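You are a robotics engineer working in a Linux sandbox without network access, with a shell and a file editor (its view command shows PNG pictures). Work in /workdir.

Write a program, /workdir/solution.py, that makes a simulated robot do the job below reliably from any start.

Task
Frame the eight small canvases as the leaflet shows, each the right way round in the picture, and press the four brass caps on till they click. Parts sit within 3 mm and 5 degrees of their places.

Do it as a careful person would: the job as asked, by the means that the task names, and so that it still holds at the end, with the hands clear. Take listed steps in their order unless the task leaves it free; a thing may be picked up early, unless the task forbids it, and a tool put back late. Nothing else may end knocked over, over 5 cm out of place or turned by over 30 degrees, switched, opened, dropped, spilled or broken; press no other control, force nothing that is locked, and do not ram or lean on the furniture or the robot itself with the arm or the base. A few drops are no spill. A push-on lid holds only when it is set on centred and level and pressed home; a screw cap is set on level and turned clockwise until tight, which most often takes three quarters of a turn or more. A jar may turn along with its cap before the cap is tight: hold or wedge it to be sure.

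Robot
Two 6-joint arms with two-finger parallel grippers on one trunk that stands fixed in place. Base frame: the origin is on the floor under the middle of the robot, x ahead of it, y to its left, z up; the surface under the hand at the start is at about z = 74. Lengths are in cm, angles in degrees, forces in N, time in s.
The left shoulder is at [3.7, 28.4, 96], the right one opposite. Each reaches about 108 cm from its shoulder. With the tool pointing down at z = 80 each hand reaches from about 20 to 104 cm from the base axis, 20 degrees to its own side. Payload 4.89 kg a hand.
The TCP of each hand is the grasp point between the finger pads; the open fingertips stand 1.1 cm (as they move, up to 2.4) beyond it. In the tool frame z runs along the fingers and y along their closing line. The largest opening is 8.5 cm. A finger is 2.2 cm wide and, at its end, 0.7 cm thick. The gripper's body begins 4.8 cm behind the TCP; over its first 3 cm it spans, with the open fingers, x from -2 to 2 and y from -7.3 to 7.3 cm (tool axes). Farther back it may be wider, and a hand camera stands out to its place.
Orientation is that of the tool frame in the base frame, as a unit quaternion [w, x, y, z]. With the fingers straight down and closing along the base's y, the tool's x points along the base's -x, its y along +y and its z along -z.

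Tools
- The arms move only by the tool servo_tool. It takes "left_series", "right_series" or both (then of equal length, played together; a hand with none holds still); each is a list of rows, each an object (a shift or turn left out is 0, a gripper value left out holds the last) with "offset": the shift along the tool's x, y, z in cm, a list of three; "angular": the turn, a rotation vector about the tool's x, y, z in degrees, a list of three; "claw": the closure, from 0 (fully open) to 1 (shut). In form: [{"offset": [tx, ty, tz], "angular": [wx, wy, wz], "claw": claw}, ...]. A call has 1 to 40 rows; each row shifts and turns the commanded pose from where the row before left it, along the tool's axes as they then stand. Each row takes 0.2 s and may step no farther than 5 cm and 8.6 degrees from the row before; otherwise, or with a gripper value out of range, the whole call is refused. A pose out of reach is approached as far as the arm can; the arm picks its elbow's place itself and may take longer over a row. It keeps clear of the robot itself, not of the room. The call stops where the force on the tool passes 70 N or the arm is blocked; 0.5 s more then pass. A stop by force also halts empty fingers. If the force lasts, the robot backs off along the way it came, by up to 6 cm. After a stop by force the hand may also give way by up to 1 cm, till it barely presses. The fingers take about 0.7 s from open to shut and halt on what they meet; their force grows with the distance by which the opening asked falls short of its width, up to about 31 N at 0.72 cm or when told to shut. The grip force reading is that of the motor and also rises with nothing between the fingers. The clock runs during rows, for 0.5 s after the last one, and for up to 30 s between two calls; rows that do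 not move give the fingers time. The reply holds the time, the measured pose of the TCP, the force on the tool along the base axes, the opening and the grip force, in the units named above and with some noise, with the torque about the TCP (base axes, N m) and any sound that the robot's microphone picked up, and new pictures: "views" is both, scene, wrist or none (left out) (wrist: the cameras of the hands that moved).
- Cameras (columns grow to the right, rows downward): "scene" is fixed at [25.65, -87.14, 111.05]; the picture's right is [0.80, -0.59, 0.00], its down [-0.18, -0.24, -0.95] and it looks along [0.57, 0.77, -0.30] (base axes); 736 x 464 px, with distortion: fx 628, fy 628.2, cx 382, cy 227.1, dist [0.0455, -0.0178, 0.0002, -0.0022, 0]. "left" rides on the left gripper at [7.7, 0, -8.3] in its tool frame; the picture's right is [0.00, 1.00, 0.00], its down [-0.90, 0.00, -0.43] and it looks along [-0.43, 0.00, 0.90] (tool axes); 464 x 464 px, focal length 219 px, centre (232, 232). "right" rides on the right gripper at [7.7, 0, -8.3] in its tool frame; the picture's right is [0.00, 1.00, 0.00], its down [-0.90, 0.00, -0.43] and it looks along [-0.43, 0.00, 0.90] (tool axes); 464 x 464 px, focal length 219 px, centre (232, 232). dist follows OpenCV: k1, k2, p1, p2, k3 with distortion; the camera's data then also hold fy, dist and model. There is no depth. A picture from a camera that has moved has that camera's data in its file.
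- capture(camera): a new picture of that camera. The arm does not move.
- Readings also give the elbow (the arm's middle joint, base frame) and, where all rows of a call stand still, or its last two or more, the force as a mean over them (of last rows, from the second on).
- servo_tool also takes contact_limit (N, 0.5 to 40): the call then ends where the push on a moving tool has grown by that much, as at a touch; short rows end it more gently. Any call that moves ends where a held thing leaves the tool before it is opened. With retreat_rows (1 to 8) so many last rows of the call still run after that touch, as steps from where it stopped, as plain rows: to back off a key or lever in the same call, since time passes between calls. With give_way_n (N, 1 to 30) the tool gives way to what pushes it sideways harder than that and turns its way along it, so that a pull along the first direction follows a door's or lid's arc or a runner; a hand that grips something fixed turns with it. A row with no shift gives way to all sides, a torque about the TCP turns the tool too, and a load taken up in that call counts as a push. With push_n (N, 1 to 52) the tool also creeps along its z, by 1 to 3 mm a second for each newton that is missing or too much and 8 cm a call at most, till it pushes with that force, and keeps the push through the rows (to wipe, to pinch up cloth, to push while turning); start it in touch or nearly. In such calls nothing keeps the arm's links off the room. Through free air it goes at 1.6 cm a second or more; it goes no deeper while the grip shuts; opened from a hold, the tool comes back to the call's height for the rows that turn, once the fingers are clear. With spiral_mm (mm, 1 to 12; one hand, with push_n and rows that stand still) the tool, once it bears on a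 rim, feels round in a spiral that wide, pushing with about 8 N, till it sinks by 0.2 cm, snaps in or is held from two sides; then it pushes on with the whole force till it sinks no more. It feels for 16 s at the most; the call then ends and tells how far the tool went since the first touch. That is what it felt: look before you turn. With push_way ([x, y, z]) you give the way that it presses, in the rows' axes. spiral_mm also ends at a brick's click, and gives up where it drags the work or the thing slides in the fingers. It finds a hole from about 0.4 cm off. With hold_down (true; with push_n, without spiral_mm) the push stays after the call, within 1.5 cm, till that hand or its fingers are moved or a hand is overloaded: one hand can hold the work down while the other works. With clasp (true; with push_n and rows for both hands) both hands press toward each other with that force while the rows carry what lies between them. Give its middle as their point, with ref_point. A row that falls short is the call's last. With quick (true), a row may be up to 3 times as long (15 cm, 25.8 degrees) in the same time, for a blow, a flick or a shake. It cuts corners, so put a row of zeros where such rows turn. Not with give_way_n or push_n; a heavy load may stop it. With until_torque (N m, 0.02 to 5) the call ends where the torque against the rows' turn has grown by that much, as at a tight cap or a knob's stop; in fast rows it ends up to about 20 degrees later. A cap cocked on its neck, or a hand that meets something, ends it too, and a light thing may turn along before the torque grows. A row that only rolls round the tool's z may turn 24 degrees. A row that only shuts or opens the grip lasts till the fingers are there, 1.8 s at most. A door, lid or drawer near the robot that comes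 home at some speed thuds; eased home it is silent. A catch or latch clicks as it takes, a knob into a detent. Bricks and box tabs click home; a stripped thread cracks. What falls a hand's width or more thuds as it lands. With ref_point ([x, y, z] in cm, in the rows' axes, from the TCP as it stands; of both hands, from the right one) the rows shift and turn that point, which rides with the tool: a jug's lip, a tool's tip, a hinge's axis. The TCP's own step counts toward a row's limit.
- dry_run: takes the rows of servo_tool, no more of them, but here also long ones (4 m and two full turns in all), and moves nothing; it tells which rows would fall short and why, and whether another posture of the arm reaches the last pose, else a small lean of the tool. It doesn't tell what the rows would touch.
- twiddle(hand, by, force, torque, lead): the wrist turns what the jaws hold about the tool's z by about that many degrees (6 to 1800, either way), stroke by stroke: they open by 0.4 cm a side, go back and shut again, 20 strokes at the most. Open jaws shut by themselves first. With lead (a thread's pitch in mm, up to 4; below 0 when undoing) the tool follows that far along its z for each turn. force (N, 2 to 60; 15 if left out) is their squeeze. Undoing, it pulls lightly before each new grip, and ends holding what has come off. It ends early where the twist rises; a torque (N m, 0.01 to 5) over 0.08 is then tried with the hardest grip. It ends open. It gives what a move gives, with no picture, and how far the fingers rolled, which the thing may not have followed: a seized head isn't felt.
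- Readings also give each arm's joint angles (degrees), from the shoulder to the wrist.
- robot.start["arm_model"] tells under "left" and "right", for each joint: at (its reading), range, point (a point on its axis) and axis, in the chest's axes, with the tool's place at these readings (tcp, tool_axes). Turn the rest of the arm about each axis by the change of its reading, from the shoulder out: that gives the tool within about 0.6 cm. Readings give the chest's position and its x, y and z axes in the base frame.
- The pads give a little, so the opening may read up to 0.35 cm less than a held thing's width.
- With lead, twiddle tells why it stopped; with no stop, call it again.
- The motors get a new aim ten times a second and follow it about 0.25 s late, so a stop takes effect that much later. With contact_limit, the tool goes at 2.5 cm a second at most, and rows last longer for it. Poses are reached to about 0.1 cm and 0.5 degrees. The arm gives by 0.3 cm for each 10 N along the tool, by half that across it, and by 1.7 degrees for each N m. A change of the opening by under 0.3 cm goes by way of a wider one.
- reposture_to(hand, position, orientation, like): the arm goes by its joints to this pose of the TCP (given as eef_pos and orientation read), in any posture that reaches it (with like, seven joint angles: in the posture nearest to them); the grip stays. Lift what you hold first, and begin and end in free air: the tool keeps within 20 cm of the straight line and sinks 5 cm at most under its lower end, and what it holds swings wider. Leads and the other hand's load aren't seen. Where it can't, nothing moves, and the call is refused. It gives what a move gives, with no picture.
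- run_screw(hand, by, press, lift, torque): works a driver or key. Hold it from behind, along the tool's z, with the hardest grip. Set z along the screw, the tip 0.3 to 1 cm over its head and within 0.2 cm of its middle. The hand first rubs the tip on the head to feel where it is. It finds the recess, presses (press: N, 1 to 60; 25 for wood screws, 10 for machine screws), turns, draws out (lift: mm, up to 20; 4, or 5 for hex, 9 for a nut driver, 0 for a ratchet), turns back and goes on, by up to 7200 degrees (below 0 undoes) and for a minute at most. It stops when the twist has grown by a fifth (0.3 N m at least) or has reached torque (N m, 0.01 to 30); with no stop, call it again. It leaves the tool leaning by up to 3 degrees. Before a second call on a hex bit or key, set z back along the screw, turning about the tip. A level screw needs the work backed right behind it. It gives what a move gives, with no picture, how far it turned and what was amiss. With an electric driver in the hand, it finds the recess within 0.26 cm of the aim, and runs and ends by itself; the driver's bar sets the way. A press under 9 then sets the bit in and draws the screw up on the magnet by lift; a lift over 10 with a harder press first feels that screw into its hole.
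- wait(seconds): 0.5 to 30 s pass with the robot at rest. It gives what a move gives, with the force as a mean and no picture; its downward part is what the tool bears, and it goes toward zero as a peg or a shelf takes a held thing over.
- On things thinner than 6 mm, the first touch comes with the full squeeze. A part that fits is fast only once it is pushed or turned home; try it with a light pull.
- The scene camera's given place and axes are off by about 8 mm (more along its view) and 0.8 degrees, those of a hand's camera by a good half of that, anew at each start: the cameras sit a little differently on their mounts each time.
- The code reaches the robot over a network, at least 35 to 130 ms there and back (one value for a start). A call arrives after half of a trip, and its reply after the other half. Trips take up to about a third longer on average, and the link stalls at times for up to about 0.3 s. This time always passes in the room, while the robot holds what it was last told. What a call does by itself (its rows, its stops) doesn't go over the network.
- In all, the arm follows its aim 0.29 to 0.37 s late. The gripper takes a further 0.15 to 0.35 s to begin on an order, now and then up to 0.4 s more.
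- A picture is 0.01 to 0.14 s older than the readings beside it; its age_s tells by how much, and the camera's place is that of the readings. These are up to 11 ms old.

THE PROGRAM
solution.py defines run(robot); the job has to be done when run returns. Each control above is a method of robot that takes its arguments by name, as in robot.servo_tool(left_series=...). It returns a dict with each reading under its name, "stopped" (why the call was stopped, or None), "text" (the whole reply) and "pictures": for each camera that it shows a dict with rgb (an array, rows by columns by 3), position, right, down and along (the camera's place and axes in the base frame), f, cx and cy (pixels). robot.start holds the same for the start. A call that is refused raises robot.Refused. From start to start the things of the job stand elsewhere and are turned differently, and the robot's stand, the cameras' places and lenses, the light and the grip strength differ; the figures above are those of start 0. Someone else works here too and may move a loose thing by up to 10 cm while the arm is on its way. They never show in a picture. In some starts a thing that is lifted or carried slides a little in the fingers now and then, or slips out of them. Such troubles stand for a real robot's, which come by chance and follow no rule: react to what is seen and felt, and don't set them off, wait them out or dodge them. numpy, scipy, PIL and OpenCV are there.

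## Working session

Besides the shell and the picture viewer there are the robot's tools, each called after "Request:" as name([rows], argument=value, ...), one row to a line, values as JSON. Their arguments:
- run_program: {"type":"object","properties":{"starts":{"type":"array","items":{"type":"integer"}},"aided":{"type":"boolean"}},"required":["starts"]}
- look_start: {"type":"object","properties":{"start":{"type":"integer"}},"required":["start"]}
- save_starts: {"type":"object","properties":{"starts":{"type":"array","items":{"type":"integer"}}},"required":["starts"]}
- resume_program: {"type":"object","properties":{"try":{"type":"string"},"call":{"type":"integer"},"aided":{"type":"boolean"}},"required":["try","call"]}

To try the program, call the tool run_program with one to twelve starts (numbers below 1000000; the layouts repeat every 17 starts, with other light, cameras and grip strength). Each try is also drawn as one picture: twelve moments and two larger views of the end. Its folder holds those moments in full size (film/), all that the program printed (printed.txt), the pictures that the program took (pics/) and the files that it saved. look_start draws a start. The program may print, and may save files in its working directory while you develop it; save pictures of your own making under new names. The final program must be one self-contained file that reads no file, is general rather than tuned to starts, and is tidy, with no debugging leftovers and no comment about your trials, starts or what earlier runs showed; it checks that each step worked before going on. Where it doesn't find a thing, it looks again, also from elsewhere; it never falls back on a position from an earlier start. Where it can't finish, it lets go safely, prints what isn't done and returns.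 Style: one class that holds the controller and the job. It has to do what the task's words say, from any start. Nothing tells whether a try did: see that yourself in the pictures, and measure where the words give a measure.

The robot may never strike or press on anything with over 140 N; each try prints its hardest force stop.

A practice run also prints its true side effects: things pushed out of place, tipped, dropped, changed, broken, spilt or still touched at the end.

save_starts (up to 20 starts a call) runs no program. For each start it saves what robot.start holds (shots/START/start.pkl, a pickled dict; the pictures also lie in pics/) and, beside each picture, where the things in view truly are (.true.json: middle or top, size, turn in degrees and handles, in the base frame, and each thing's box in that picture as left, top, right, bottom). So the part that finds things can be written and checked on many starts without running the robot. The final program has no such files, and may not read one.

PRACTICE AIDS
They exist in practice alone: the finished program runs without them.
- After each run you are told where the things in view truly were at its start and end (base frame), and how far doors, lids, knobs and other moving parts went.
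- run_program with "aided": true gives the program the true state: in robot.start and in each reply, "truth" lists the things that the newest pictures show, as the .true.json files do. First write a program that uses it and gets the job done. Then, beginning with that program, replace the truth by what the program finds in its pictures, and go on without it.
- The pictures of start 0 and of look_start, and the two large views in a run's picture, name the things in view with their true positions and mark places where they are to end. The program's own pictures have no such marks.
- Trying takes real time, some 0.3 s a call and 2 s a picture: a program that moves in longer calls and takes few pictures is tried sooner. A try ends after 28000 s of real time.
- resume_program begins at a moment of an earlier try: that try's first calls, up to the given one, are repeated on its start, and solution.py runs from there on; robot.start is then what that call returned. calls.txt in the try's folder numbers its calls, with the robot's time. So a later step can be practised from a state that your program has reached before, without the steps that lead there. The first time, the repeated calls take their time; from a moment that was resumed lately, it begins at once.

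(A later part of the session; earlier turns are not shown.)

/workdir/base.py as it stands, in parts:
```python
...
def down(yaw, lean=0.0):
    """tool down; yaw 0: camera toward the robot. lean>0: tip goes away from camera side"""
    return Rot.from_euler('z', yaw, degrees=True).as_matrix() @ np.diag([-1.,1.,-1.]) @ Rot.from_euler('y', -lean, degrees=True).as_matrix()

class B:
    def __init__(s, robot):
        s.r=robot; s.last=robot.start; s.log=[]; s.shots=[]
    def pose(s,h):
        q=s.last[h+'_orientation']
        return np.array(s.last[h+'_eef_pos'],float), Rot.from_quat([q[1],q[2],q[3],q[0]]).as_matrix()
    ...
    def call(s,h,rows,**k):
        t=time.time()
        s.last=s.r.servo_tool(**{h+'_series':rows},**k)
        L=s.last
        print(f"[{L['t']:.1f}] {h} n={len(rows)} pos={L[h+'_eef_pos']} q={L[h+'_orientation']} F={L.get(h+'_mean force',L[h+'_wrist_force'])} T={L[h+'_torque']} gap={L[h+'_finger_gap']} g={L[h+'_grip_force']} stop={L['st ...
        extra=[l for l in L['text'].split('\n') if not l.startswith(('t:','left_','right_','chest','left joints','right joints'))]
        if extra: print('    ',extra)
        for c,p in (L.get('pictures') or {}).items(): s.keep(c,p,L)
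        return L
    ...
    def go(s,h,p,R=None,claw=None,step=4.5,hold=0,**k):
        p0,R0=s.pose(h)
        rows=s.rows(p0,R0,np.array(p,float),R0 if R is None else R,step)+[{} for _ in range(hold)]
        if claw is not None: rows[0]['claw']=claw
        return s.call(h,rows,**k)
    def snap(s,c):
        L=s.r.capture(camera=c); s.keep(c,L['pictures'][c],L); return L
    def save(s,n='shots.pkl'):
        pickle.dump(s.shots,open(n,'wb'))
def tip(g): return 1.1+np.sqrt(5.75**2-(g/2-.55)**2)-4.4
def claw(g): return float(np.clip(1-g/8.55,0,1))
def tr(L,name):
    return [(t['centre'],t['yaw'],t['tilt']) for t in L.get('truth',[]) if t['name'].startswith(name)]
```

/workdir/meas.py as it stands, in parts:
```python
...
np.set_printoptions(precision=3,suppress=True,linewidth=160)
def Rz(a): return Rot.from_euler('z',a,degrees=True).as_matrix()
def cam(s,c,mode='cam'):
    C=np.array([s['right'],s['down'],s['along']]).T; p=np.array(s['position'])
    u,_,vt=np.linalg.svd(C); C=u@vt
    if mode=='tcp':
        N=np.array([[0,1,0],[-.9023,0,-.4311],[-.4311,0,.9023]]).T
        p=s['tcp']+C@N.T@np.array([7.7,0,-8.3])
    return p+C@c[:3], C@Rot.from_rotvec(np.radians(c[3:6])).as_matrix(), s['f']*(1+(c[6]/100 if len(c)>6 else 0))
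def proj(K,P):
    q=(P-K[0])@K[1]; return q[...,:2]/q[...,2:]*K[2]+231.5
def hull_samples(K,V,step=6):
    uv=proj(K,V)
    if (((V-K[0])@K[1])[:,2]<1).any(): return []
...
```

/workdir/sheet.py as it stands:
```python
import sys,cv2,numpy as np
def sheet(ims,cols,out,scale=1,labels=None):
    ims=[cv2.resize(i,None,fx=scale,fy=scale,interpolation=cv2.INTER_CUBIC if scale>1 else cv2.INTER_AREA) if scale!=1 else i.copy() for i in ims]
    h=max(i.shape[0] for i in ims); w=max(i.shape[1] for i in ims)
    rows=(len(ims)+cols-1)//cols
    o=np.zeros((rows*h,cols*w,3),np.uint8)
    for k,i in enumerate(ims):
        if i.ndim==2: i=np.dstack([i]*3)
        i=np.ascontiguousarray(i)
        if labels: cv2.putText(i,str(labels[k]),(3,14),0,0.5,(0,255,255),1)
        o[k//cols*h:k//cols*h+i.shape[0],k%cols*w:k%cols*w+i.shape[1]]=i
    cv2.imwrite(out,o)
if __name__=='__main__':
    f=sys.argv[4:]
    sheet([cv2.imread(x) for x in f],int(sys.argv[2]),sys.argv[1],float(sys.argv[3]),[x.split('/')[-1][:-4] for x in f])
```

```bash
cd /workdir; D=$(ls -d runs/* | tail -1); sed 's/ left n=/ n=/; s/ dt=.*//' $D/printed.txt | cut -c1-260
```

```text
[2.4] n=8 pos=[65.83, 8.08, 82.03] q=[0.0, 0.0, 1.0, 0.0] F=[0.44, -0.79, -0.57] T=[0.03, 0.01, -0.05] gap=8.53 g=0.0 stop=None
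[3.8] n=3 pos=[65.84, 8.09, 82.05] q=[0.0, 0.0, 1.0, 0.0] F=[-0.05, -0.28, -0.24] T=[0.01, 0.01, 0.0] gap=8.53 g=0.0 stop=None
[5.1] n=3 pos=[65.84, 8.09, 82.04] q=[0.0, 0.0, 1.0, 0.0] F=[0.22, -0.16, -0.05] T=[-0.03, 0.01, 0.01] gap=8.53 g=0.0 stop=None
[6.5] n=3 pos=[66.07, 7.9, 81.98] q=[0.0, 0.0, 1.0, 0.0] F=[-0.11, 0.09, 0.06] T=[-0.02, 0.0, 0.05] gap=8.53 g=0.0 stop=None
[7.9] n=3 pos=[66.06, 8.07, 82.07] q=[0.0, 0.0, 1.0, 0.0] F=[-0.23, 0.01, -0.25] T=[0.01, 0.01, -0.01] gap=8.53 g=0.0 stop=None
[9.2] n=3 pos=[65.99, 7.99, 81.97] q=[0.0, 0.0, 1.0, 0.0] F=[0.07, 0.05, -0.3] T=[0.01, 0.02, -0.03] gap=8.53 g=0.0 stop=None
steps
0.05
[10.6] n=3 pos=[65.99, 7.99, 81.97] q=[0.0, 0.0, 1.0, 0.0] F=[-0.03, 0.17, 0.22] T=[-0.01, -0.04, 0.02] gap=8.53 g=0.1 stop=None
0.05
[11.9] n=3 pos=[65.98, 8.04, 81.89] q=[0.0, 0.0, 1.0, 0.0] F=[0.12, 0.16, -0.12] T=[0.0, 0.0, -0.01] gap=8.53 g=0.0 stop=None
0.05
[13.3] n=3 pos=[65.98, 8.05, 81.89] q=[0.0, 0.0, 1.0, 0.0] F=[0.2, 0.15, 0.1] T=[0.0, -0.03, -0.02] gap=8.53 g=0.1 stop=None
0.2
[14.7] n=3 pos=[66.03, 8.27, 82.02] q=[0.0, 0.0, 1.0, 0.0] F=[0.13, -0.3, -0.16] T=[-0.01, 0.0, -0.01] gap=8.53 g=0.0 stop=None
0.2
[16.0] n=3 pos=[65.99, 8.41, 81.9] q=[0.0, 0.0, 1.0, 0.0] F=[0.02, -0.29, 0.07] T=[0.01, -0.01, -0.02] gap=8.53 g=0.0 stop=None
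-0.2
[17.4] n=3 pos=[66.02, 8.28, 81.9] q=[0.0, 0.0, 1.0, 0.0] F=[-0.03, 0.03, -0.12] T=[0.0, 0.02, 0.03] gap=8.53 g=0.0 stop=None
-0.2
[18.7] n=3 pos=[65.98, 8.06, 81.91] q=[0.0, 0.0, 1.0, 0.0] F=[0.25, -0.09, 0.06] T=[-0.01, -0.01, -0.02] gap=8.53 g=0.1 stop=None
-0.05
[20.1] n=3 pos=[66.04, 8.02, 81.92] q=[0.0, 0.0, 1.0, 0.0] F=[-0.15, -0.25, 0.08] T=[-0.01, -0.03, 0.01] gap=8.53 g=0.0 stop=None
-0.05
[21.4] n=3 pos=[66.0, 7.97, 81.92] q=[0.0, 0.0, 1.0, 0.0] F=[0.13, 0.37, 0.01] T=[-0.02, 0.0, 0.0] gap=8.53 g=0.1 stop=None
1
[22.8] n=3 pos=[66.01, 8.85, 81.92] q=[0.0, 0.0, 1.0, 0.0] F=[0.22, 0.1, 0.1] T=[-0.01, 0.01, -0.01] gap=8.53 g=0.1 stop=None
-1
[24.2] n=3 pos=[65.95, 7.95, 81.84] q=[0.0, 0.0, 1.0, 0.0] F=[-0.01, -0.37, -0.34] T=[0.05, -0.03, 0.02] gap=8.53 g=0.1 stop=None
4
[25.7] n=3 pos=[66.14, 11.95, 81.94] q=[0.0, 0.0, 1.0, 0.0] F=[-0.08, 0.3, -0.04] T=[0.02, 0.02, 0.01] gap=8.53 g=0.0 stop=None
-4
[27.1] n=3 pos=[65.98, 7.97, 81.86] q=[0.0, 0.0, 1.0, 0.0] F=[0.29, -0.52, 0.08] T=[-0.04, -0.03, -0.03] gap=8.53 g=0.0 stop=None
turn 0.2
[28.4] n=3 pos=[65.98, 7.98, 81.87] q=[0.0, 0.0, 1.0, 0.0] F=[0.23, -0.1, 0.16] T=[0.03, 0.01, 0.0] gap=8.53 g=0.0 stop=None
turn 0.2
[29.8] n=3 pos=[65.99, 7.98, 81.87] q=[0.0, 0.004, 1.0, 0.0] F=[-0.33, 0.07, 0.11] T=[0.0, -0.01, -0.01] gap=8.53 g=0.0 stop=None
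turn -0.2
[31.1] n=3 pos=[65.98, 7.98, 81.87] q=[0.0, 0.004, 1.0, 0.0] F=[-0.01, 0.26, -0.19] T=[-0.02, -0.01, 0.02] gap=8.53 g=0.1 stop=None
turn -0.2
[32.5] n=3 pos=[65.98, 7.99, 82.0] q=[0.0, 0.0, 1.0, 0.0] F=[-0.07, -0.03, 0.03] T=[0.0, 0.01, 0.02] gap=8.53 g=0.1 stop=None
turn 2
[33.9] n=3 pos=[66.05, 7.95, 81.88] q=[0.0, 0.019, 1.0, 0.0] F=[0.1, 0.07, -0.28] T=[0.01, -0.01, 0.0] gap=8.53 g=0.1 stop=None
turn -2
[35.2] n=3 pos=[66.05, 7.95, 81.89] q=[0.0, 0.001, 1.0, 0.0] F=[-0.22, -0.01, -0.13] T=[-0.02, 0.01, -0.02] gap=8.53 g=0.2 stop=None
touch
[36.8] n=4 pos=[65.02, 7.98, 78.08] q=[0.0, 0.001, 1.0, 0.0] F=[0.04, 0.16, -0.33] T=[-0.01, 0.02, -0.02] gap=8.53 g=0.1 stop=None
[40.8] n=18 pos=[64.94, 8.01, 75.08] q=[0.0, -0.004, 1.0, 0.0] F=[0.6, -0.9, 0.5] T=[0.02, 0.02, 0.01] gap=8.53 g=0.2 stop=stopped in row 17 (left hand): the force on the tool changed by as much as was asked; the commanded pose now lies on the row's line, as f
     ["stopped in row 17 (left hand): the force on the tool changed by as much as was asked; the commanded pose now lies on the row's line, as far along as the tool got"]
n about the tool's z of: [190.0, -150.0]
chest position: [0.01, 0.0, 96.0]
chest axes: [[1.0, 0.0, 0.0], [0.0, 1.0, 0.0], [0.0, 0.0, 1.0]]
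stopped in row 17 (left hand): the force on the tool changed by as much as was asked; the commanded pose now lies on the row's line, as far along as the tool got
[42.2] n=3 pos=[64.98, 7.97, 75.1] q=[0.0, -0.004, 1.0, 0.0] F=[-0.01, 0.05, 0.27] T=[0.03, 0.01, 0.04] gap=8.53 g=0.1 stop=None
[43.8] n=4 pos=[64.95, 7.98, 77.92] q=[0.0, 0.001, 1.0, 0.0] F=[-0.27, -0.07, 0.26] T=[0.01, 0.0, 0.01] gap=7.53 g=0.0 stop=None
[47.4] n=18 pos=[64.97, 8.07, 75.45] q=[0.0, 0.001, 1.0, 0.0] F=[-0.4, -0.5, 1.1] T=[0.03, -0.01, -0.02] gap=7.53 g=0.5 stop=stopped in row 16 (left hand): the force on the tool changed by as much as was asked; the commanded pose now lies on the row's line, as
     ["stopped in row 16 (left hand): the force on the tool changed by as much as was asked; the commanded pose now lies on the row's line, as far along as the tool got"]

[48.8] n=3 pos=[64.97, 8.07, 75.45] q=[0.0, 0.001, 1.0, 0.0] F=[0.19, -0.24, 0.25] T=[-0.01, -0.01, -0.01] gap=7.53 g=0.3 stop=None
[50.4] n=4 pos=[65.0, 8.02, 78.02] q=[0.0, 0.001, 1.0, 0.0] F=[-0.2, 0.21, 0.16] T=[-0.01, -0.03, 0.02] gap=5.13 g=0.1 stop=None
[53.4] n=18 pos=[65.04, 7.95, 76.07] q=[0.0, 0.001, 1.0, 0.0] F=[0.4, 0.2, 0.6] T=[0.04, -0.02, 0.0] gap=5.13 g=0.0 stop=stopped in row 12 (left hand): the force on the tool changed by as much as was asked; the commanded pose now lies on the row's line, as far
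     ["stopped in row 12 (left hand): the force on the tool changed by as much as was asked; the commanded pose now lies on the row's line, as far along as the tool got"]

[54.8] n=3 pos=[65.04, 7.95, 76.07] q=[0.0, 0.001, 1.0, 0.0] F=[-0.12, 0.0, 0.31] T=[-0.02, 0.0, 0.0] gap=5.13 g=0.0 stop=None
[56.3] n=4 pos=[64.97, 7.99, 78.07] q=[0.0, -0.003, 1.0, 0.0] F=[0.1, -0.03, 0.23] T=[-0.01, -0.02, 0.01] gap=1.89 g=0.0 stop=None
[59.0] n=18 pos=[64.98, 7.99, 76.4] q=[0.0, -0.003, 1.0, 0.0] F=[-1.3, -0.4, 1.2] T=[-0.02, 0.0, 0.02] gap=1.89 g=0.1 stop=stopped in row 10 (left hand): the force on the tool changed by as much as was asked; the commanded pose now lies on the row's line, as f
     ["stopped in row 10 (left hand): the force on the tool changed by as much as was asked; the commanded pose now lies on the row's line, as far along as the tool got"]

[60.3] n=3 pos=[64.98, 7.99, 76.4] q=[0.0, -0.003, 1.0, 0.0] F=[0.12, 0.02, 0.32] T=[0.02, -0.01, 0.0] gap=1.89 g=0.0 stop=None
[61.9] n=4 pos=[64.95, 7.98, 78.04] q=[0.0, 0.001, 1.0, 0.0] F=[-0.16, 0.05, -0.1] T=[0.03, 0.03, 0.0] gap=0.04 g=22.0 stop=None
[64.6] n=18 pos=[65.02, 8.04, 76.39] q=[0.0, 0.001, 1.0, 0.0] F=[0.0, 0.0, 1.0] T=[-0.03, -0.02, 0.0] gap=0.04 g=22.5 stop=stopped in row 11 (left hand): the force on the tool changed by as much as was asked; the commanded pose now lies on the row's line, as f
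     ["stopped in row 11 (left hand): the force on the tool changed by as much as was asked; the commanded pose now lies on the row's line, as far along as the tool got"]

[66.0] n=3 pos=[65.02, 8.04, 76.39] q=[0.0, 0.001, 1.0, 0.0] F=[0.06, -0.23, 0.14] T=[0.0, 0.02, -0.02] gap=0.04 g=21.9 stop=None
[67.1] n=2 pos=[65.88, 9.86, 84.03] q=[-0.001, 0.001, 1.0, 0.001] F=[0.6, 0.1, 0.7] T=[-0.03, 0.0, -0.02] gap=6.46 g=0.0 stop=None
canvas
[69.3] n=7 pos=[82.19, 18.69, 81.88] q=[0.001, 0.033, 0.999, 0.0] F=[0.7, 0.27, 0.06] T=[0.03, 0.01, 0.02] gap=6.46 g=0.0 stop=None
[70.6] n=3 pos=[82.12, 18.74, 82.08] q=[0.001, 0.033, 0.999, 0.0] F=[-0.14, 0.0, 0.1] T=[0.01, 0.0, -0.01] gap=6.46 g=0.1 stop=None
[72.2] n=4 pos=[82.33, 18.89, 77.15] q=[0.001, 0.037, 0.999, 0.006] F=[-1.88, 2.29, 8.21] T=[0.33, 0.01, 0.07] gap=6.69 g=3.7 stop=None
[74.2] n=1 pos=[82.53, 18.89, 77.93] q=[0.004, 0.036, 0.999, 0.0] F=[-0.1, 4.88, 20.8] T=[0.14, -0.02, 0.01] gap=0.01 g=20.7 stop=None
[75.5] n=3 pos=[82.53, 18.91, 77.92] q=[0.004, 0.036, 0.999, 0.001] F=[0.45, 4.22, 23.87] T=[0.17, 0.03, 0.01] gap=0.01 g=21.2 stop=None
[([83.4, 21.2, 75.0], 86.0, 5)]
[76.7] n=4 pos=[81.99, 18.66, 79.65] q=[-0.001, 0.037, 0.999, -0.002] F=[0.0, 0.8, 0.0] T=[-0.02, 0.06, 0.03] gap=0.01 g=24.6 stop=stopped in row 3 (left hand): the held thing left the tool; the commanded pose is now the measured one
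     ['stopped in row 3 (left hand): the held thing left the tool; the commanded pose is now the measured one']
[([83.2, 21.0, 74.8], 86.0, 0)]
[78.5] n=5 pos=[76.53, 7.77, 79.79] q=[0.001, -0.015, 1.0, 0.001] F=[-0.41, -0.54, -0.11] T=[-0.02, -0.01, 0.03] gap=0.01 g=24.8 stop=None
[79.8] n=3 pos=[76.54, 7.79, 79.47] q=[0.001, -0.015, 1.0, 0.001] F=[-0.2, -0.29, 0.08] T=[-0.03, 0.01, -0.01] gap=0.01 g=25.2 stop=None
[82.2] n=15 pos=[76.56, 7.77, 78.39] q=[0.001, -0.015, 1.0, 0.0] F=[0.3, -0.6, 0.4] T=[0.02, 0.03, 0.0] gap=0.01 g=21.7 stop=stopped in row 9 (left hand): the force on the tool changed by as much as was asked; the commanded pose now lies on the row's line, as 
     ["stopped in row 9 (left hand): the force on the tool changed by as much as was asked; the commanded pose now lies on the row's line, as far along as the tool got"]
[83.5] n=3 pos=[76.56, 7.77, 78.39] q=[0.0, -0.016, 1.0, -0.001] F=[0.01, 0.17, -0.05] T=[0.0, -0.01, 0.01] gap=0.01 g=24.8 stop=None
[([83.2, 21.0, 74.8], 86.0, 0)]
[86.3] n=10 pos=[76.57, 7.77, 78.39] q=[0.0, -0.016, 1.0, 0.0] F=[0.2, 0.9, 0.8] T=[-0.03, 0.01, 0.0] gap=0.01 g=21.1 stop=stopped in row 10 (left hand): the force on the tool changed by as much as was asked; the commanded pose now lies on the row's line, as f
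     ["stopped in row 10 (left hand): the force on the tool changed by as much as was asked; the commanded pose now lies on the row's line, as far along as the tool got"]
[87.7] n=3 pos=[76.56, 7.77, 78.39] q=[0.0, -0.016, 1.0, -0.001] F=[0.05, 0.17, 0.29] T=[0.03, 0.05, 0.0] gap=0.01 g=25.0 stop=None
[([83.2, 21.0, 74.8], 86.0, 0)]
[91.1] n=13 pos=[76.57, 7.79, 79.42] q=[0.0, -0.016, 1.0, -0.001] F=[0.12, -0.11, 0.21] T=[0.03, -0.01, 0.01] gap=0.01 g=25.5 stop=None
[([83.2, 21.0, 74.8], 86.0, 0)] [([81.3, -1.7, 76.2], -88.0, 0)]
```

```bash
cd /workdir; D=runs/003_start0; ls $D/pics/*.png $D/film; python3 -c "
import pickle
S=pickle.load(open('$D/shots.pkl','rb'))
for s in S[:3]: print([(t['name'],t['centre'],t['yaw']) for t in s['truth'] if 'purple' in t['name']])
from sheet import sheet
sheet([s['rgb'][...,::-1] for s in S[:3]],3,'v/a.png')
"
```

```text
runs/003_start0/pics/000_left.png
runs/003_start0/pics/000_right.png
runs/003_start0/pics/000_scene.png
runs/003_start0/pics/056_left.png
runs/003_start0/pics/058_left.png
runs/003_start0/pics/059_left.png
runs/003_start0/pics/062_left.png
runs/003_start0/pics/065_left.png
runs/003_start0/pics/067_left.png
runs/003_start0/pics/069_left.png

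runs/003_start0/film:
00_0s.png
01_5s.png
02_16s.png
03_21s.png
04_33s.png
05_41s.png
06_53s.png
07_59s.png
08_71s.png
09_77s.png
10_88s.png
11_91s.png
[('purple mini canvas', [83.4, 24.1, 74.8], 85.0)]
[('purple mini canvas', [83.4, 21.2, 75.0], 86.0)]
[('purple mini canvas', [83.2, 21.0, 74.8], 86.0)]
```

View /workdir/v/a.png

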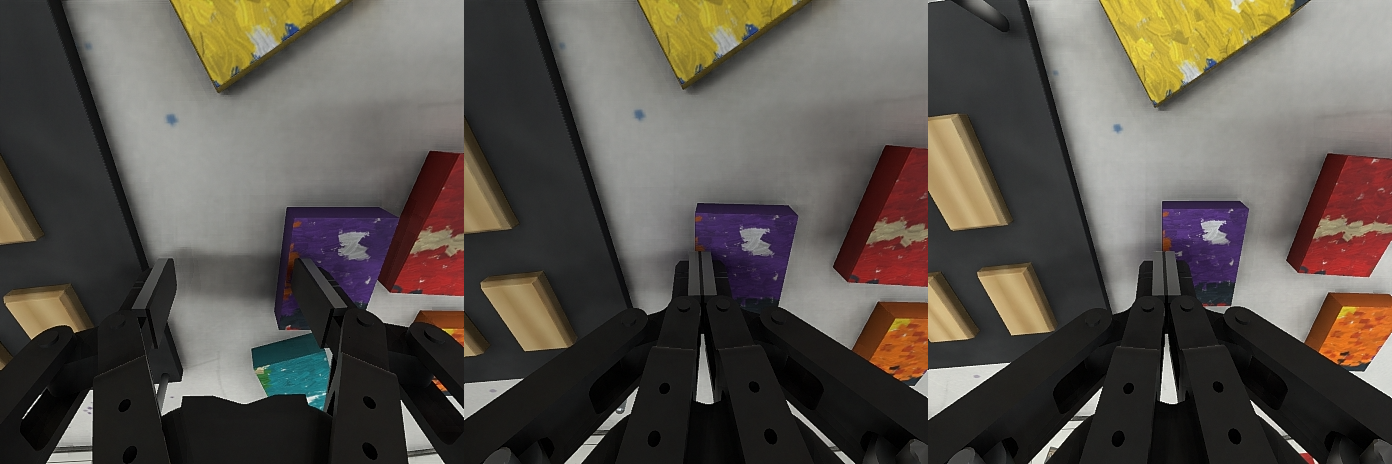

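View /workdir/runs/003_start0/film.png

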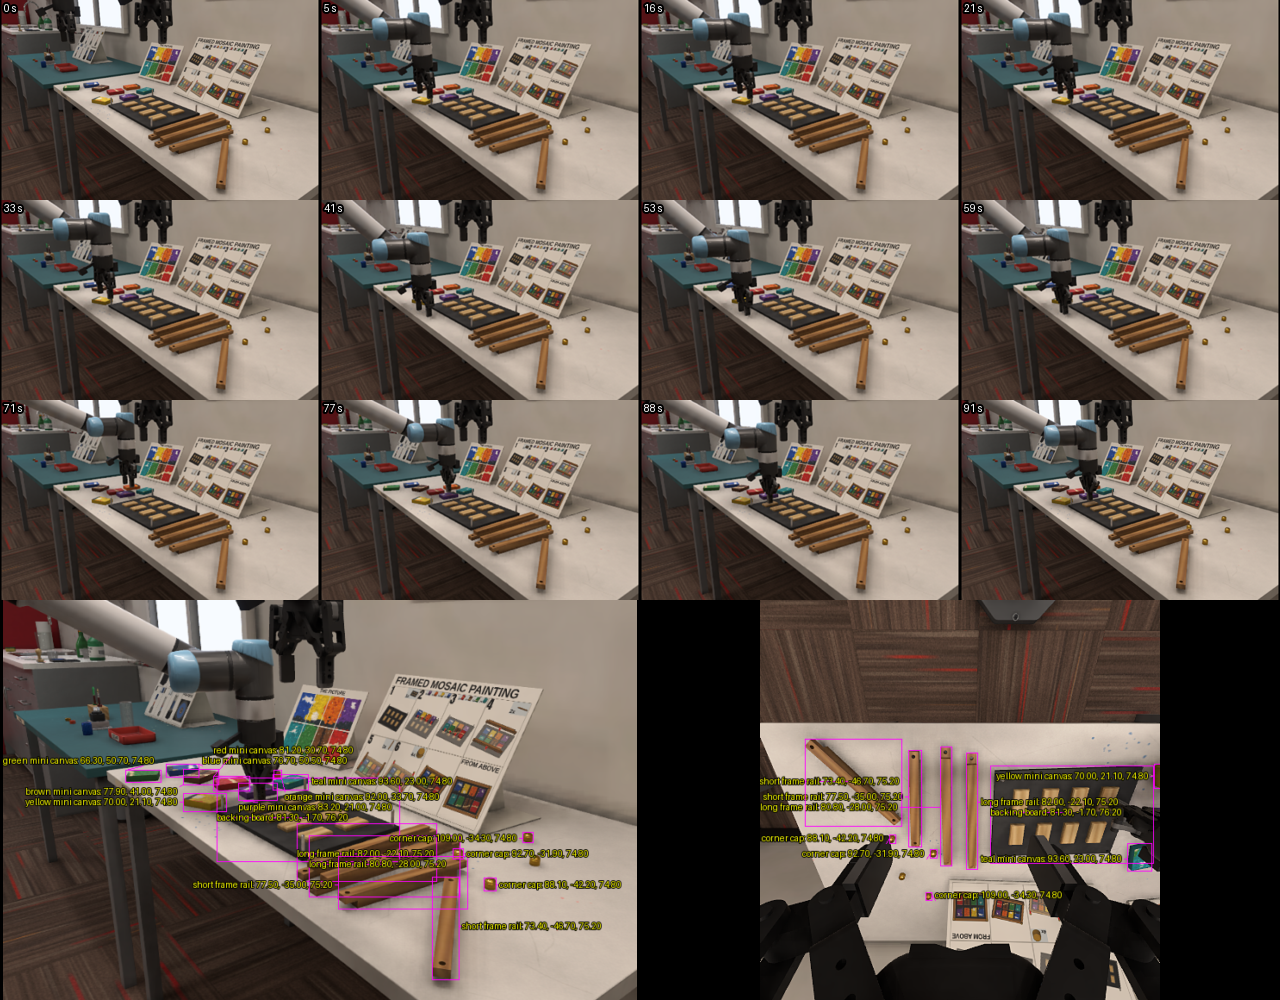

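```bash
cd /workdir; cat > solution.py <<'EOF'
import sys; sys.path.insert(0,'/workdir')
from base import *
def run(robot):
    b=B(robot); h='right'
    b.go(h,[78,-5,86],down(0),hold=2)
    p0,R0=b.pose(h); cp=np.zeros(3); cr=np.zeros(3)
    def st(o=(0,0,0),a=(0,0,0),n=1,**k):
        nonlocal cp,cr
        b.last=robot.servo_tool(right_series=[{'offset':[x/n for x in o],'angular':[x/n for x in a]}]*n+[{}],**k)
        cp=cp+o; cr=cr+a
        p,R=b.pose(h)
        print(o,a,'err',np.round(R0.T@(p-p0)-cp,2),np.round(np.degrees(Rot.from_matrix(R0.T@R).as_rotvec())-cr,2),b.last[h+'_joint angles'])
    for i in range(4): st((0,.5,0)); st((0,-.5,0))
    print()
    for i in range(16): st((.02,0,0))
    print()
    for i in range(10): st((-.02,0,0))
    print()
    for i in range(4): st((0,0,2),n=4); st((0,0,-2),n=4)
    print()
    for i in range(2): st((0,0,2),n=10,contact_limit=10); st((0,0,-2),n=10)
    print()
    for i in range(10): st(a=(0,0,.1))
    for i in range(6): st(a=(0,0,-.1))
    print()
    for i in range(3): st(a=(0,0,3)); st(a=(0,0,-3))
    for i in range(3): st(a=(0,3,0)); st(a=(0,-3,0))
    print()
    for i in range(3): st((0,20,0),n=5); st((0,-20,0),n=5)
EOF
```

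```text
(no output)
```

Request:
run_program(starts=[1])

```text
start 1: the program ran to its end; ended at 114 s after 81 calls; force stops 0; side effects: none; picture: runs/004_start1/film.png
truly, at the start (base frame, cm): backing board middle [84.2, -4.0, 76.2], turned -154.0 degrees; blue mini canvas middle [80.8, 34.4, 74.8], turned -95.0 degrees; yellow mini canvas middle [69.5, 17.5, 74.8], turned 87.0 degrees; orange mini canvas middle [92.7, 35.4, 74.8], turned -88.0 degrees; purple mini canvas middle [79.5, 18.5, 74.8], turned 78.0 degrees; teal mini canvas middle [94.3, 20.7, 74.8], turned -89.0 degrees; green mini canvas middle [78.6, 47.6, 74.8], turned -159.0 degrees; brown mini canvas middle [66.8, 27.1, 74.8], turned 49.0 degrees; red mini canvas middle [84.1, 26.9, 74.8], turned -97.0 degrees; long frame rail middle [86.4, -24.6, 75.2], turned -1.0 degrees; long frame rail middle [87.5, -29.7, 75.2], turned -3.0 degrees; short frame rail middle [76.7, -37.7, 75.2], turned 2.0 degrees; short frame rail middle [77.2, -51.5, 75.2], turned -47.0 degrees; corner cap middle [95.2, -35.1, 74.8], turned -80.0 degrees; corner cap middle [90.2, -44.4, 74.8], turned 52.0 degrees; corner cap middle [94.6, -39.5, 74.8], turned -7.0 degrees
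truly, at the end (base frame, cm): backing board middle [84.2, -4.0, 76.2], turned -154.0 degrees; blue mini canvas middle [80.8, 34.4, 74.8], turned -95.0 degrees; yellow mini canvas middle [69.5, 17.5, 74.8], turned 87.0 degrees; orange mini canvas middle [92.7, 35.4, 74.8], turned -88.0 degrees; purple mini canvas middle [79.5, 18.5, 74.8], turned 78.0 degrees; teal mini canvas middle [94.3, 20.7, 74.8], turned -89.0 degrees; green mini canvas middle [78.6, 47.6, 74.8], turned -159.0 degrees; brown mini canvas middle [66.8, 27.1, 74.8], turned 49.0 degrees; red mini canvas middle [84.1, 26.9, 74.8], turned -97.0 degrees; long frame rail middle [86.4, -24.6, 75.2], turned -1.0 degrees; long frame rail middle [87.5, -29.7, 75.2], turned -3.0 degrees; short frame rail middle [76.7, -37.7, 75.2], turned 2.0 degrees; short frame rail middle [77.2, -51.5, 75.2], turned -47.0 degrees; corner cap middle [95.2, -35.1, 74.8], turned -80.0 degrees; corner cap middle [90.2, -44.4, 74.8], turned 52.0 degrees; corner cap middle [94.6, -39.5, 74.8], turned -7.0 degrees
 [0.   0.   0.13] [17.7, 50.4, 0.0, 58.9, 109.3, 90.0, 18.7]
(0, 0, 0) (0, 0, -0.1) err [0.04 0.02 0.04] [0.   0.   0.23] [17.7, 50.4, 0.0, 58.9, 109.3, 90.0, 18.7]
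(0, 0, 0) (0, 0, -0.1) err [0.04 0.02 0.05] [0.   0.   0.33] [17.7, 50.4, 0.0, 58.9, 109.3, 90.0, 18.7]
(0, 0, 0) (0, 0, -0.1) err [0.04 0.02 0.05] [ 0.    0.   -0.14] [17.7, 50.4, 0.0, 58.9, 109.3, 90.0, 18.2]
(0, 0, 0) (0, 0, -0.1) err [0.04 0.02 0.05] [ 0.    0.   -0.04] [17.7, 50.4, 0.0, 58.9, 109.3, 90.0, 18.2]
(0, 0, 0) (0, 0, -0.1) err [0.04 0.02 0.05] [0.   0.   0.06] [17.7, 50.4, 0.0, 58.9, 109.3, 90.0, 18.2]

(0, 0, 0) (0, 0, 3) err [0.04 0.01 0.05] [ 0.    0.   -0.08] [17.7, 50.4, 0.0, 58.9, 109.3, 90.0, 21.0]
(0, 0, 0) (0, 0, -3) err [0.05 0.02 0.05] [0.   0.   0.06] [17.7, 50.4, 0.0, 58.9, 109.3, 90.0, 18.2]
(0, 0, 0) (0, 0, 3) err [0.09 0.   0.07] [ 0.    0.   -0.19] [17.6, 50.3, 0.0, 59.1, 109.4, 90.0, 20.9]
(0, 0, 0) (0, 0, -3) err [0.09 0.   0.07] [0.   0.   0.17] [17.6, 50.3, 0.0, 59.1, 109.4, 90.0, 18.3]
(0, 0, 0) (0, 0, 3) err [0.09 0.   0.07] [ 0.    0.   -0.08] [17.6, 50.3, 0.0, 59.1, 109.4, 90.0, 21.0]
(0, 0, 0) (0, 0, -3) err [0.09 0.   0.08] [ 0.    0.   -0.06] [17.6, 50.3, 0.0, 59.1, 109.4, 90.0, 18.0]
(0, 0, 0) (0, 3, 0) err [ 0.13 -0.03  0.03] [-0.11 -0.02 -0.06] [17.3, 51.7, 0.0, 55.7, 104.6, 89.0, 17.6]
(0, 0, 0) (0, -3, 0) err [ 0.16 -0.05  0.03] [-0.11 -0.11 -0.06] [17.6, 50.1, 0.0, 59.4, 109.7, 90.0, 18.0]
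(0, 0, 0) (0, 3, 0) err [ 0.12 -0.03  0.04] [ 0.23 -0.02 -0.06] [17.4, 51.8, 0.0, 55.5, 104.4, 89.3, 17.7]
(0, 0, 0) (0, -3, 0) err [ 0.13 -0.04  0.02] [-0.11  0.   -0.06] [17.6, 50.2, 0.0, 59.2, 109.5, 89.9, 17.9]
(0, 0, 0) (0, 3, 0) err [ 0.15 -0.05  0.04] [ 0.11 -0.14 -0.06] [17.4, 51.7, 0.0, 55.8, 104.8, 89.3, 17.7]
(0, 0, 0) (0, -3, 0) err [ 0.08 -0.02  0.05] [-0.11  0.23 -0.06] [17.6, 50.4, 0.0, 58.9, 109.2, 89.8, 17.9]

(0, 20, 0) (0, 0, 0) err [ 0.12 -0.13 -0.11] [-0.11 -0.34 -0.06] [29.9, 79.4, 0.0, 1.1, 80.9, 90.1, 30.2]
(0, -20, 0) (0, 0, 0) err [ 0.1  -0.06 -0.2 ] [ 0.   -0.11 -0.06] [17.6, 50.1, 0.0, 59.0, 109.2, 90.0, 17.9]
(0, 20, 0) (0, 0, 0) err [ 0.24 -0.03  0.17] [-0.11 -0.23 -0.17] [30.0, 79.6, 0.0, 1.1, 81.0, 90.0, 30.3]
(0, -20, 0) (0, 0, 0) err [ 0.19 -0.09 -0.02] [-0.11 -0.34 -0.17] [17.6, 49.9, 0.0, 59.7, 110.0, 90.0, 17.8]
(0, 20, 0) (0, 0, 0) err [ 0.19 -0.14 -0.06] [-0.11 -0.34 -0.17] [30.0, 78.4, 0.0, 3.4, 82.1, 90.1, 30.2]
(0, -20, 0) (0, 0, 0) err [ 0.19 -0.13 -0.02] [ 0.    0.   -0.17] [17.6, 50.0, 0.0, 59.5, 109.6, 90.0, 17.8]
```

```bash
cd /workdir; D=$(ls -d runs/* | tail -1); cut -c1-200 $D/printed.txt | sed 's/, / /g'
```

```text
[3.0] right n=11 pos=[78.08 -5.05 85.99] q=[0.0 0.0 1.0 0.0] F=[0.92 0.41 -0.03] T=[0.01 -0.05 0.01] gap=8.53 g=0.0 stop=None dt=2.0
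(0 0.5 0) (0 0 0) err [ 0.01  0.02 -0.08] [0. 0. 0.] [18.0 50.9 0.0 57.8 108.6 90.0 18.0]
(0 -0.5 0) (0 0 0) err [ 0.05  0.01 -0.06] [0. 0. 0.] [17.6 50.5 0.0 58.6 109.1 90.0 17.6]
(0 0.5 0) (0 0 0) err [ 0.07 -0.04  0.  ] [0. 0. 0.] [17.9 50.8 0.0 58.0 108.8 90.0 18.0]
(0 -0.5 0) (0 0 0) err [0.08 0.01 0.02] [0. 0. 0.] [17.6 50.5 0.0 58.6 109.1 90.0 17.6]
(0 0.5 0) (0 0 0) err [ 0.09 -0.05  0.03] [0. 0. 0.] [17.9 50.8 0.0 58.1 108.9 90.0 17.9]
(0 -0.5 0) (0 0 0) err [ 0.04 -0.05  0.06] [0. 0. 0.] [17.6 50.5 0.0 58.7 109.2 90.0 17.6]
(0 0.5 0) (0 0 0) err [-0.02  0.01  0.05] [0. 0. 0.] [18.0 51.0 0.0 57.8 108.8 90.0 18.0]
(0 -0.5 0) (0 0 0) err [ 0.08  0.02 -0.03] [0. 0. 0.] [17.7 50.5 0.0 58.6 109.1 90.0 17.7]

(0.02 0 0) (0 0 0) err [ 0.06  0.03 -0.03] [0. 0. 0.] [17.7 50.5 0.0 58.6 109.1 90.0 17.7]
(0.02 0 0) (0 0 0) err [ 0.04  0.03 -0.03] [0. 0. 0.] [17.7 50.5 0.0 58.6 109.1 90.0 17.7]
(0.02 0 0) (0 0 0) err [0.11 0.   0.07] [0. 0. 0.] [17.7 50.4 0.0 58.9 109.3 90.0 17.7]
(0.02 0 0) (0 0 0) err [0.09 0.   0.07] [0. 0. 0.] [17.7 50.4 0.0 58.9 109.3 90.0 17.7]
(0.02 0 0) (0 0 0) err [0.07 0.   0.07] [0. 0. 0.] [17.7 50.4 0.0 58.9 109.3 90.0 17.7]
(0.02 0 0) (0 0 0) err [0.05 0.01 0.07] [0. 0. 0.] [17.7 50.4 0.0 58.9 109.3 90.0 17.7]
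(0.02 0 0) (0 0 0) err [ 0.13 -0.02  0.08] [0. 0. 0.] [17.7 50.2 0.0 59.2 109.4 90.0 17.7]
(0.02 0 0) (0 0 0) err [ 0.11 -0.02  0.09] [0. 0. 0.] [17.7 50.2 0.0 59.2 109.4 90.0 17.7]
(0.02 0 0) (0 0 0) err [ 0.09 -0.02  0.08] [0. 0. 0.] [17.7 50.2 0.0 59.2 109.4 90.0 17.7]
(0.02 0 0) (0 0 0) err [ 0.07  0.   -0.04] [0. 0. 0.] [17.7 50.2 0.0 59.2 109.4 90.0 17.7]
(0.02 0 0) (0 0 0) err [ 0.05  0.   -0.01] [0. 0. 0.] [17.7 50.2 0.0 59.2 109.4 90.0 17.7]
(0.02 0 0) (0 0 0) err [ 0.12 -0.04  0.  ] [0. 0. 0.] [17.7 50.1 0.0 59.4 109.5 90.0 17.7]
(0.02 0 0) (0 0 0) err [ 0.1  -0.04  0.01] [0. 0. 0.] [17.7 50.1 0.0 59.4 109.5 90.0 17.7]
(0.02 0 0) (0 0 0) err [ 0.08 -0.04  0.  ] [0. 0. 0.] [17.7 50.1 0.0 59.4 109.5 90.0 17.7]
(0.02 0 0) (0 0 0) err [ 0.06 -0.04  0.  ] [0. 0. 0.] [17.7 50.1 0.0 59.4 109.5 90.0 17.7]
(0.02 0 0) (0 0 0) err [ 0.04 -0.04  0.01] [0. 0. 0.] [17.7 50.1 0.0 59.4 109.5 90.0 17.7]

(-0.02 0 0) (0 0 0) err [ 0.06 -0.04  0.  ] [0. 0. 0.] [17.7 50.1 0.0 59.4 109.5 90.0 17.7]
(-0.02 0 0) (0 0 0) err [ 0.08 -0.04  0.  ] [0. 0. 0.] [17.7 50.1 0.0 59.4 109.5 90.0 17.7]
(-0.02 0 0) (0 0 0) err [ 0.03 -0.03  0.02] [0. 0. 0.] [17.7 50.2 0.0 59.2 109.4 90.0 17.7]
(-0.02 0 0) (0 0 0) err [ 0.05 -0.03  0.01] [0. 0. 0.] [17.7 50.2 0.0 59.2 109.4 90.0 17.7]
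(-0.02 0 0) (0 0 0) err [ 0.07 -0.03  0.02] [0. 0. 0.] [17.7 50.2 0.0 59.2 109.4 90.0 17.7]
(-0.02 0 0) (0 0 0) err [ 0.09 -0.03  0.02] [0. 0. 0.] [17.7 50.2 0.0 59.2 109.4 90.0 17.7]
(-0.02 0 0) (0 0 0) err [ 0.11 -0.03  0.02] [0. 0. 0.] [17.7 50.2 0.0 59.2 109.4 90.0 17.7]
(-0.02 0 0) (0 0 0) err [0.14 0.   0.11] [0. 0. 0.] [17.7 50.3 0.0 59.2 109.5 90.0 17.7]
(-0.02 0 0) (0 0 0) err [0.16 0.   0.11] [0. 0. 0.] [17.7 50.3 0.0 59.2 109.5 90.0 17.7]
(-0.02 0 0) (0 0 0) err [0.18 0.   0.11] [0. 0. 0.] [17.7 50.3 0.0 59.2 109.5 90.0 17.7]

(0 0 2) (0 0 0) err [ 0.15 -0.02  0.06] [0. 0. 0.] [17.7 51.3 0.0 60.2 111.6 90.0 17.7]
(0 0 -2) (0 0 0) err [0.02 0.02 0.05] [0. 0. 0.] [17.7 50.4 0.0 58.8 109.3 90.0 17.7]
(0 0 2) (0 0 0) err [ 0.06  0.05 -0.03] [0. 0. 0.] [17.7 51.4 0.0 59.9 111.3 90.0 17.7]
(0 0 -2) (0 0 0) err [0.09 0.   0.03] [0. 0. 0.] [17.7 50.3 0.0 59.1 109.3 90.0 17.7]
(0 0 2) (0 0 0) err [0.1  0.03 0.07] [0. 0. 0.] [17.7 51.4 0.0 60.1 111.5 90.0 17.7]
(0 0 -2) (0 0 0) err [ 0.07 -0.08  0.02] [0. 0. 0.] [17.6 50.3 0.0 59.1 109.4 90.0 17.6]
(0 0 2) (0 0 0) err [ 0.05  0.02 -0.02] [0. 0. 0.] [17.7 51.4 0.0 60.0 111.4 90.0 17.7]
(0 0 -2) (0 0 0) err [0.06 0.03 0.05] [0. 0. 0.] [17.7 50.4 0.0 59.0 109.3 90.0 17.7]

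(0 0 2) (0 0 0) err [ 0.01 -0.07  0.02] [0. 0. 0.] [17.6 51.5 0.0 60.0 111.4 90.0 17.6]
(0 0 -2) (0 0 0) err [0.07 0.03 0.07] [0. 0. 0.] [17.7 50.3 0.0 59.0 109.3 90.0 17.7]
(0 0 2) (0 0 0) err [ 0.03 -0.05  0.01] [0. 0. 0.] [17.6 51.4 0.0 60.0 111.4 90.0 17.6]
(0 0 -2) (0 0 0) err [ 0.13 -0.02  0.05] [0. 0. 0.] [17.7 50.3 0.0 59.1 109.4 90.0 17.7]

(0 0 0) (0 0 0.1) err [ 0.13 -0.02  0.06] [ 0.   0.  -0.1] [17.7 50.3 0.0 59.1 109.4 90.0 17.7]
(0 0 0) (0 0 0.1) err [ 0.13 -0.02  0.05] [ 0.   0.  -0.2] [17.7 50.3 0.0 59.1 109.4 90.0 17.7]
(0 0 0) (0 0 0.1) err [ 0.13 -0.02  0.05] [ 0.   0.  -0.3] [17.7 50.3 0.0 59.1 109.4 90.0 17.7]
(0 0 0) (0 0 0.1) err [ 0.13 -0.02  0.06] [0.   0.   0.06] [17.7 50.3 0.0 59.1 109.4 90.0 18.2]
(0 0 0) (0 0 0.1) err [ 0.13 -0.02  0.06] [ 0.    0.   -0.04] [17.7 50.3 0.0 59.1 109.4 90.0 18.2]
(0 0 0) (0 0 0.1) err [0.02 0.03 0.05] [ 0.    0.   -0.14] [17.7 50.4 0.0 58.9 109.3 90.0 18.2]
(0 0 0) (0 0 0.1) err [0.02 0.03 0.05] [ 0.    0.   -0.24] [17.7 50.4 0.0 58.9 109.3 90.0 18.2]
(0 0 0) (0 0 0.1) err [0.02 0.03 0.05] [ 0.    0.   -0.34] [17.7 50.4 0.0 58.9 109.3 90.0 18.2]
(0 0 0) (0 0 0.1) err [0.12 0.   0.04] [0.   0.   0.13] [17.7 50.3 0.0 59.1 109.4 90.0 18.7]
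(0 0 0) (0 0 0.1) err [0.04 0.02 0.05] [0.   0.   0.03] [17.7 50.4 0.0 58.9 109.3 90.0 18.7]
(0 0 0) (0 0 -0.1) err [0.04 0.02 0.04] [0.   0.   0.13] [17.7 50.4 0.0 58.9 109.3 90.0 18.7]
(0 0 0) (0 0 -0.1) err [0.04 0.02 0.04] [0.   0.   0.23] [17.7 50.4 0.0 58.9 109.3 90.0 18.7]
(0 0 0) (0 0 -0.1) err [0.04 0.02 0.05] [0.   0.   0.33] [17.7 50.4 0.0 58.9 109.3 90.0 18.7]
(0 0 0) (0 0 -0.1) err [0.04 0.02 0.05] [ 0.    0.   -0.14] [17.7 50.4 0.0 58.9 109.3 90.0 18.2]
(0 0 0) (0 0 -0.1) err [0.04 0.02 0.05] [ 0.    0.   -0.04] [17.7 50.4 0.0 58.9 109.3 90.0 18.2]
(0 0 0) (0 0 -0.1) err [0.04 0.02 0.05] [0.   0.   0.06] [17.7 50.4 0.0 58.9 109.3 90.0 18.2]

(0 0 0) (0 0 3) err [0.04 0.01 0.05] [ 0.    0.   -0.08] [17.7 50.4 0.0 58.9 109.3 90.0 21.0]
(0 0 0) (0 0 -3) err [0.05 0.02 0.05] [0.   0.   0.06] [17.7 50.4 0.0 58.9 109.3 90.0 18.2]
(0 0 0) (0 0 3) err [0.09 0.   0.07] [ 0.    0.   -0.19] [17.6 50.3 0.0 59.1 109.4 90.0 20.9]
(0 0 0) (0 0 -3) err [0.09 0.   0.07] [0.   0.   0.17] [17.6 50.3 0.0 59.1 109.4 90.0 18.3]
(0 0 0) (0 0 3) err [0.09 0.   0.07] [ 0.    0.   -0.08] [17.6 50.3 0.0 59.1 109.4 90.0 21.0]
(0 0 0) (0 0 -3) err [0.09 0.   0.08] [ 0.    0.   -0.06] [17.6 50.3 0.0 59.1 109.4 90.0 18.0]
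(0 0 0) (0 3 0) err [ 0.13 -0.03  0.03] [-0.11 -0.02 -0.06] [17.3 51.7 0.0 55.7 104.6 89.0 17.6]
(0 0 0) (0 -3 0) err [ 0.16 -0.05  0.03] [-0.11 -0.11 -0.06] [17.6 50.1 0.0 59.4 109.7 90.0 18.0]
(0 0 0) (0 3 0) err [ 0.12 -0.03  0.04] [ 0.23 -0.02 -0.06] [17.4 51.8 0.0 55.5 104.4 89.3 17.7]
(0 0 0) (0 -3 0) err [ 0.13 -0.04  0.02] [-0.11  0.   -0.06] [17.6 50.2 0.0 59.2 109.5 89.9 17.9]
(0 0 0) (0 3 0) err [ 0.15 -0.05  0.04] [ 0.11 -0.14 -0.06] [17.4 51.7 0.0 55.8 104.8 89.3 17.7]
(0 0 0) (0 -3 0) err [ 0.08 -0.02  0.05] [-0.11  0.23 -0.06] [17.6 50.4 0.0 58.9 109.2 89.8 17.9]

(0 20 0) (0 0 0) err [ 0.12 -0.13 -0.11] [-0.11 -0.34 -0.06] [29.9 79.4 0.0 1.1 80.9 90.1 30.2]
(0 -20 0) (0 0 0) err [ 0.1  -0.06 -0.2 ] [ 0.   -0.11 -0.06] [17.6 50.1 0.0 59.0 109.2 90.0 17.9]
(0 20 0) (0 0 0) err [ 0.24 -0.03  0.17] [-0.11 -0.23 -0.17] [30.0 79.6 0.0 1.1 81.0 90.0 30.3]
(0 -20 0) (0 0 0) err [ 0.19 -0.09 -0.02] [-0.11 -0.34 -0.17] [17.6 49.9 0.0 59.7 110.0 90.0 17.8]
(0 20 0) (0 0 0) err [ 0.19 -0.14 -0.06] [-0.11 -0.34 -0.17] [30.0 78.4 0.0 3.4 82.1 90.1 30.2]
(0 -20 0) (0 0 0) err [ 0.19 -0.13 -0.02] [ 0.    0.   -0.17] [17.6 50.0 0.0 59.5 109.6 90.0 17.8]
```

```bash
cd /workdir; python3 - <<'EOF'
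s=open('base.py').read()
a=s.index("        print(f\"[{L['t']"); b=s.index("        for c,p in (L.get('pictures')")
s=s[:a]+'''        extra=[l[:60] for l in L['text'].split('\\n') if not l.startswith(('t:','left_','right_','chest','left joints','right joints'))]
        if not k.get('quiet') and (s.verbose or extra):
            F=np.round(L.get(h+'_mean force',L[h+'_wrist_force']),1).tolist()
            print(f"{L['t']:.0f}s {L[h+'_eef_pos']} F{F} T{L[h+'_torque']} gap{L[h+'_finger_gap']} g{L[h+'_grip_force']}".replace(', ',' '),*extra,*[f'{k}={v}' for k,v in L.items() if 'sound' in k])
'''+s[b:]
s=s.replace("s.r=robot;","s.r=robot; s.verbose=False;")
s+='''
def Rz(a): return Rot.from_euler('z',a,degrees=True).as_matrix()
def rest(b,h,**k):
    b.verbose=True; L=b.call(h,[{}]*3,**k); b.verbose=False; return L
def fine(b,h,p,R):
    for i in range(6):
        q,Q=b.pose(h)
        if np.linalg.norm((q-p)[:2])<.05 and abs(q[2]-p[2])<.15 and np.degrees(Rot.from_matrix(Q.T@R).magnitude())<.2: return
        b.go(h,p,R)
def near(L,name,xy):
    return min(tr(L,name),key=lambda t:np.hypot(t[0][0]-xy[0],t[0][1]-xy[1]))
'''
open('base.py','w').write(s)
EOF
cat > solution.py <<'EOF'
import sys; sys.path.insert(0,'/workdir')
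from base import *
def run(robot):
    b=B(robot); h='left'
    b.go('right',[66,-35,100],down(0))
    b.go(h,[82,19,84],down(0),claw=claw(6.5),hold=2,views='wrist')
    c,yaw,_=tr(b.last,'purple')[0]; print(c,yaw)
    R=down(yaw-90); P=np.array([c[0],c[1],0])
    fine(b,h,P+[0,0,79],R); L=b.snap(h); c,yaw,_=tr(L,'purple')[0]; print(c,yaw)
    R=down(yaw-90); P=np.array([c[0],c[1],0])
    fine(b,h,P+[0,0,79],R)
    z=74.5+tip(5.1)
    b.go(h,P+[0,0,z],R,step=.5,contact_limit=5)
    b.call(h,[{'claw':1}]); rest(b,h,views='wrist'); print(tr(b.last,'purple'))
    b.go(h,P+[0,0,82],R); rest(b,h,views='wrist'); print(tr(b.last,'purple'))
    S=np.array([81.3,-1.65,0])+Rz(-88.2)@[-9.6,-4.45,0]
    R=down(1.8)
    b.go(h,S+[0,0,82],R)
    for off in ([0,0,0],[.15,0,0],[0,.15,0],[.3,0,0],[0,.3,0],[-.45,0,0],[0,-.45,0],[0,0,0]):
        print('off',off,S+off)
        fine(b,h,S+off+[0,0,z+2.6],R)
        b.call(h,[{'offset':[0,0,.2]}]*12,contact_limit=6); rest(b,h,views='wrist'); print(tr(b.last,'purple'),tr(b.last,'back'))
        b.call(h,[{'offset':[0,0,-.5]}]*3); rest(b,h)
    b.call(h,[{'offset':[0,0,.2]}]*12,contact_limit=6)
    b.call(h,[{'offset':[0,0,.1]}]*10,contact_limit=20); rest(b,h,views='wrist'); print(tr(b.last,'purple'))
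    b.call(h,[{'offset':[0,0,-.1]}]*5); rest(b,h,views='wrist');print(tr(b.last,'purple'),tr(b.last,'back'))
    b.call(h,[{'claw':claw(5.6)}]); rest(b,h)
    b.call(h,[{'offset':[0,0,-2]}]*3)
    print('drag')
    S=np.array([81.3,-1.65,0])+Rz(-88.2)@[-3.2,-4.45,0]
    b.go(h,S+[0,0,82],R,claw=claw(4.5)); fine(b,h,S+[0,0,80],R)
    b.go(h,S+[0,0,75.15+tip(3.2)],R,step=.5,contact_limit=5)
    b.call(h,[{'claw':1}]); rest(b,h)
    b.verbose=True
    for i in range(4): b.call(h,[{'offset':[.5,0,0]}]*4)
    rest(b,h,views='wrist'); print(tr(b.last,'back'))
    b.call(h,[{'claw':claw(4.5)}]); b.call(h,[{'offset':[0,0,-4]}]*3+[{}]*2,views='wrist');print(tr(b.last,'back'))
    b.save()
EOF
```

```text
(no output)
```

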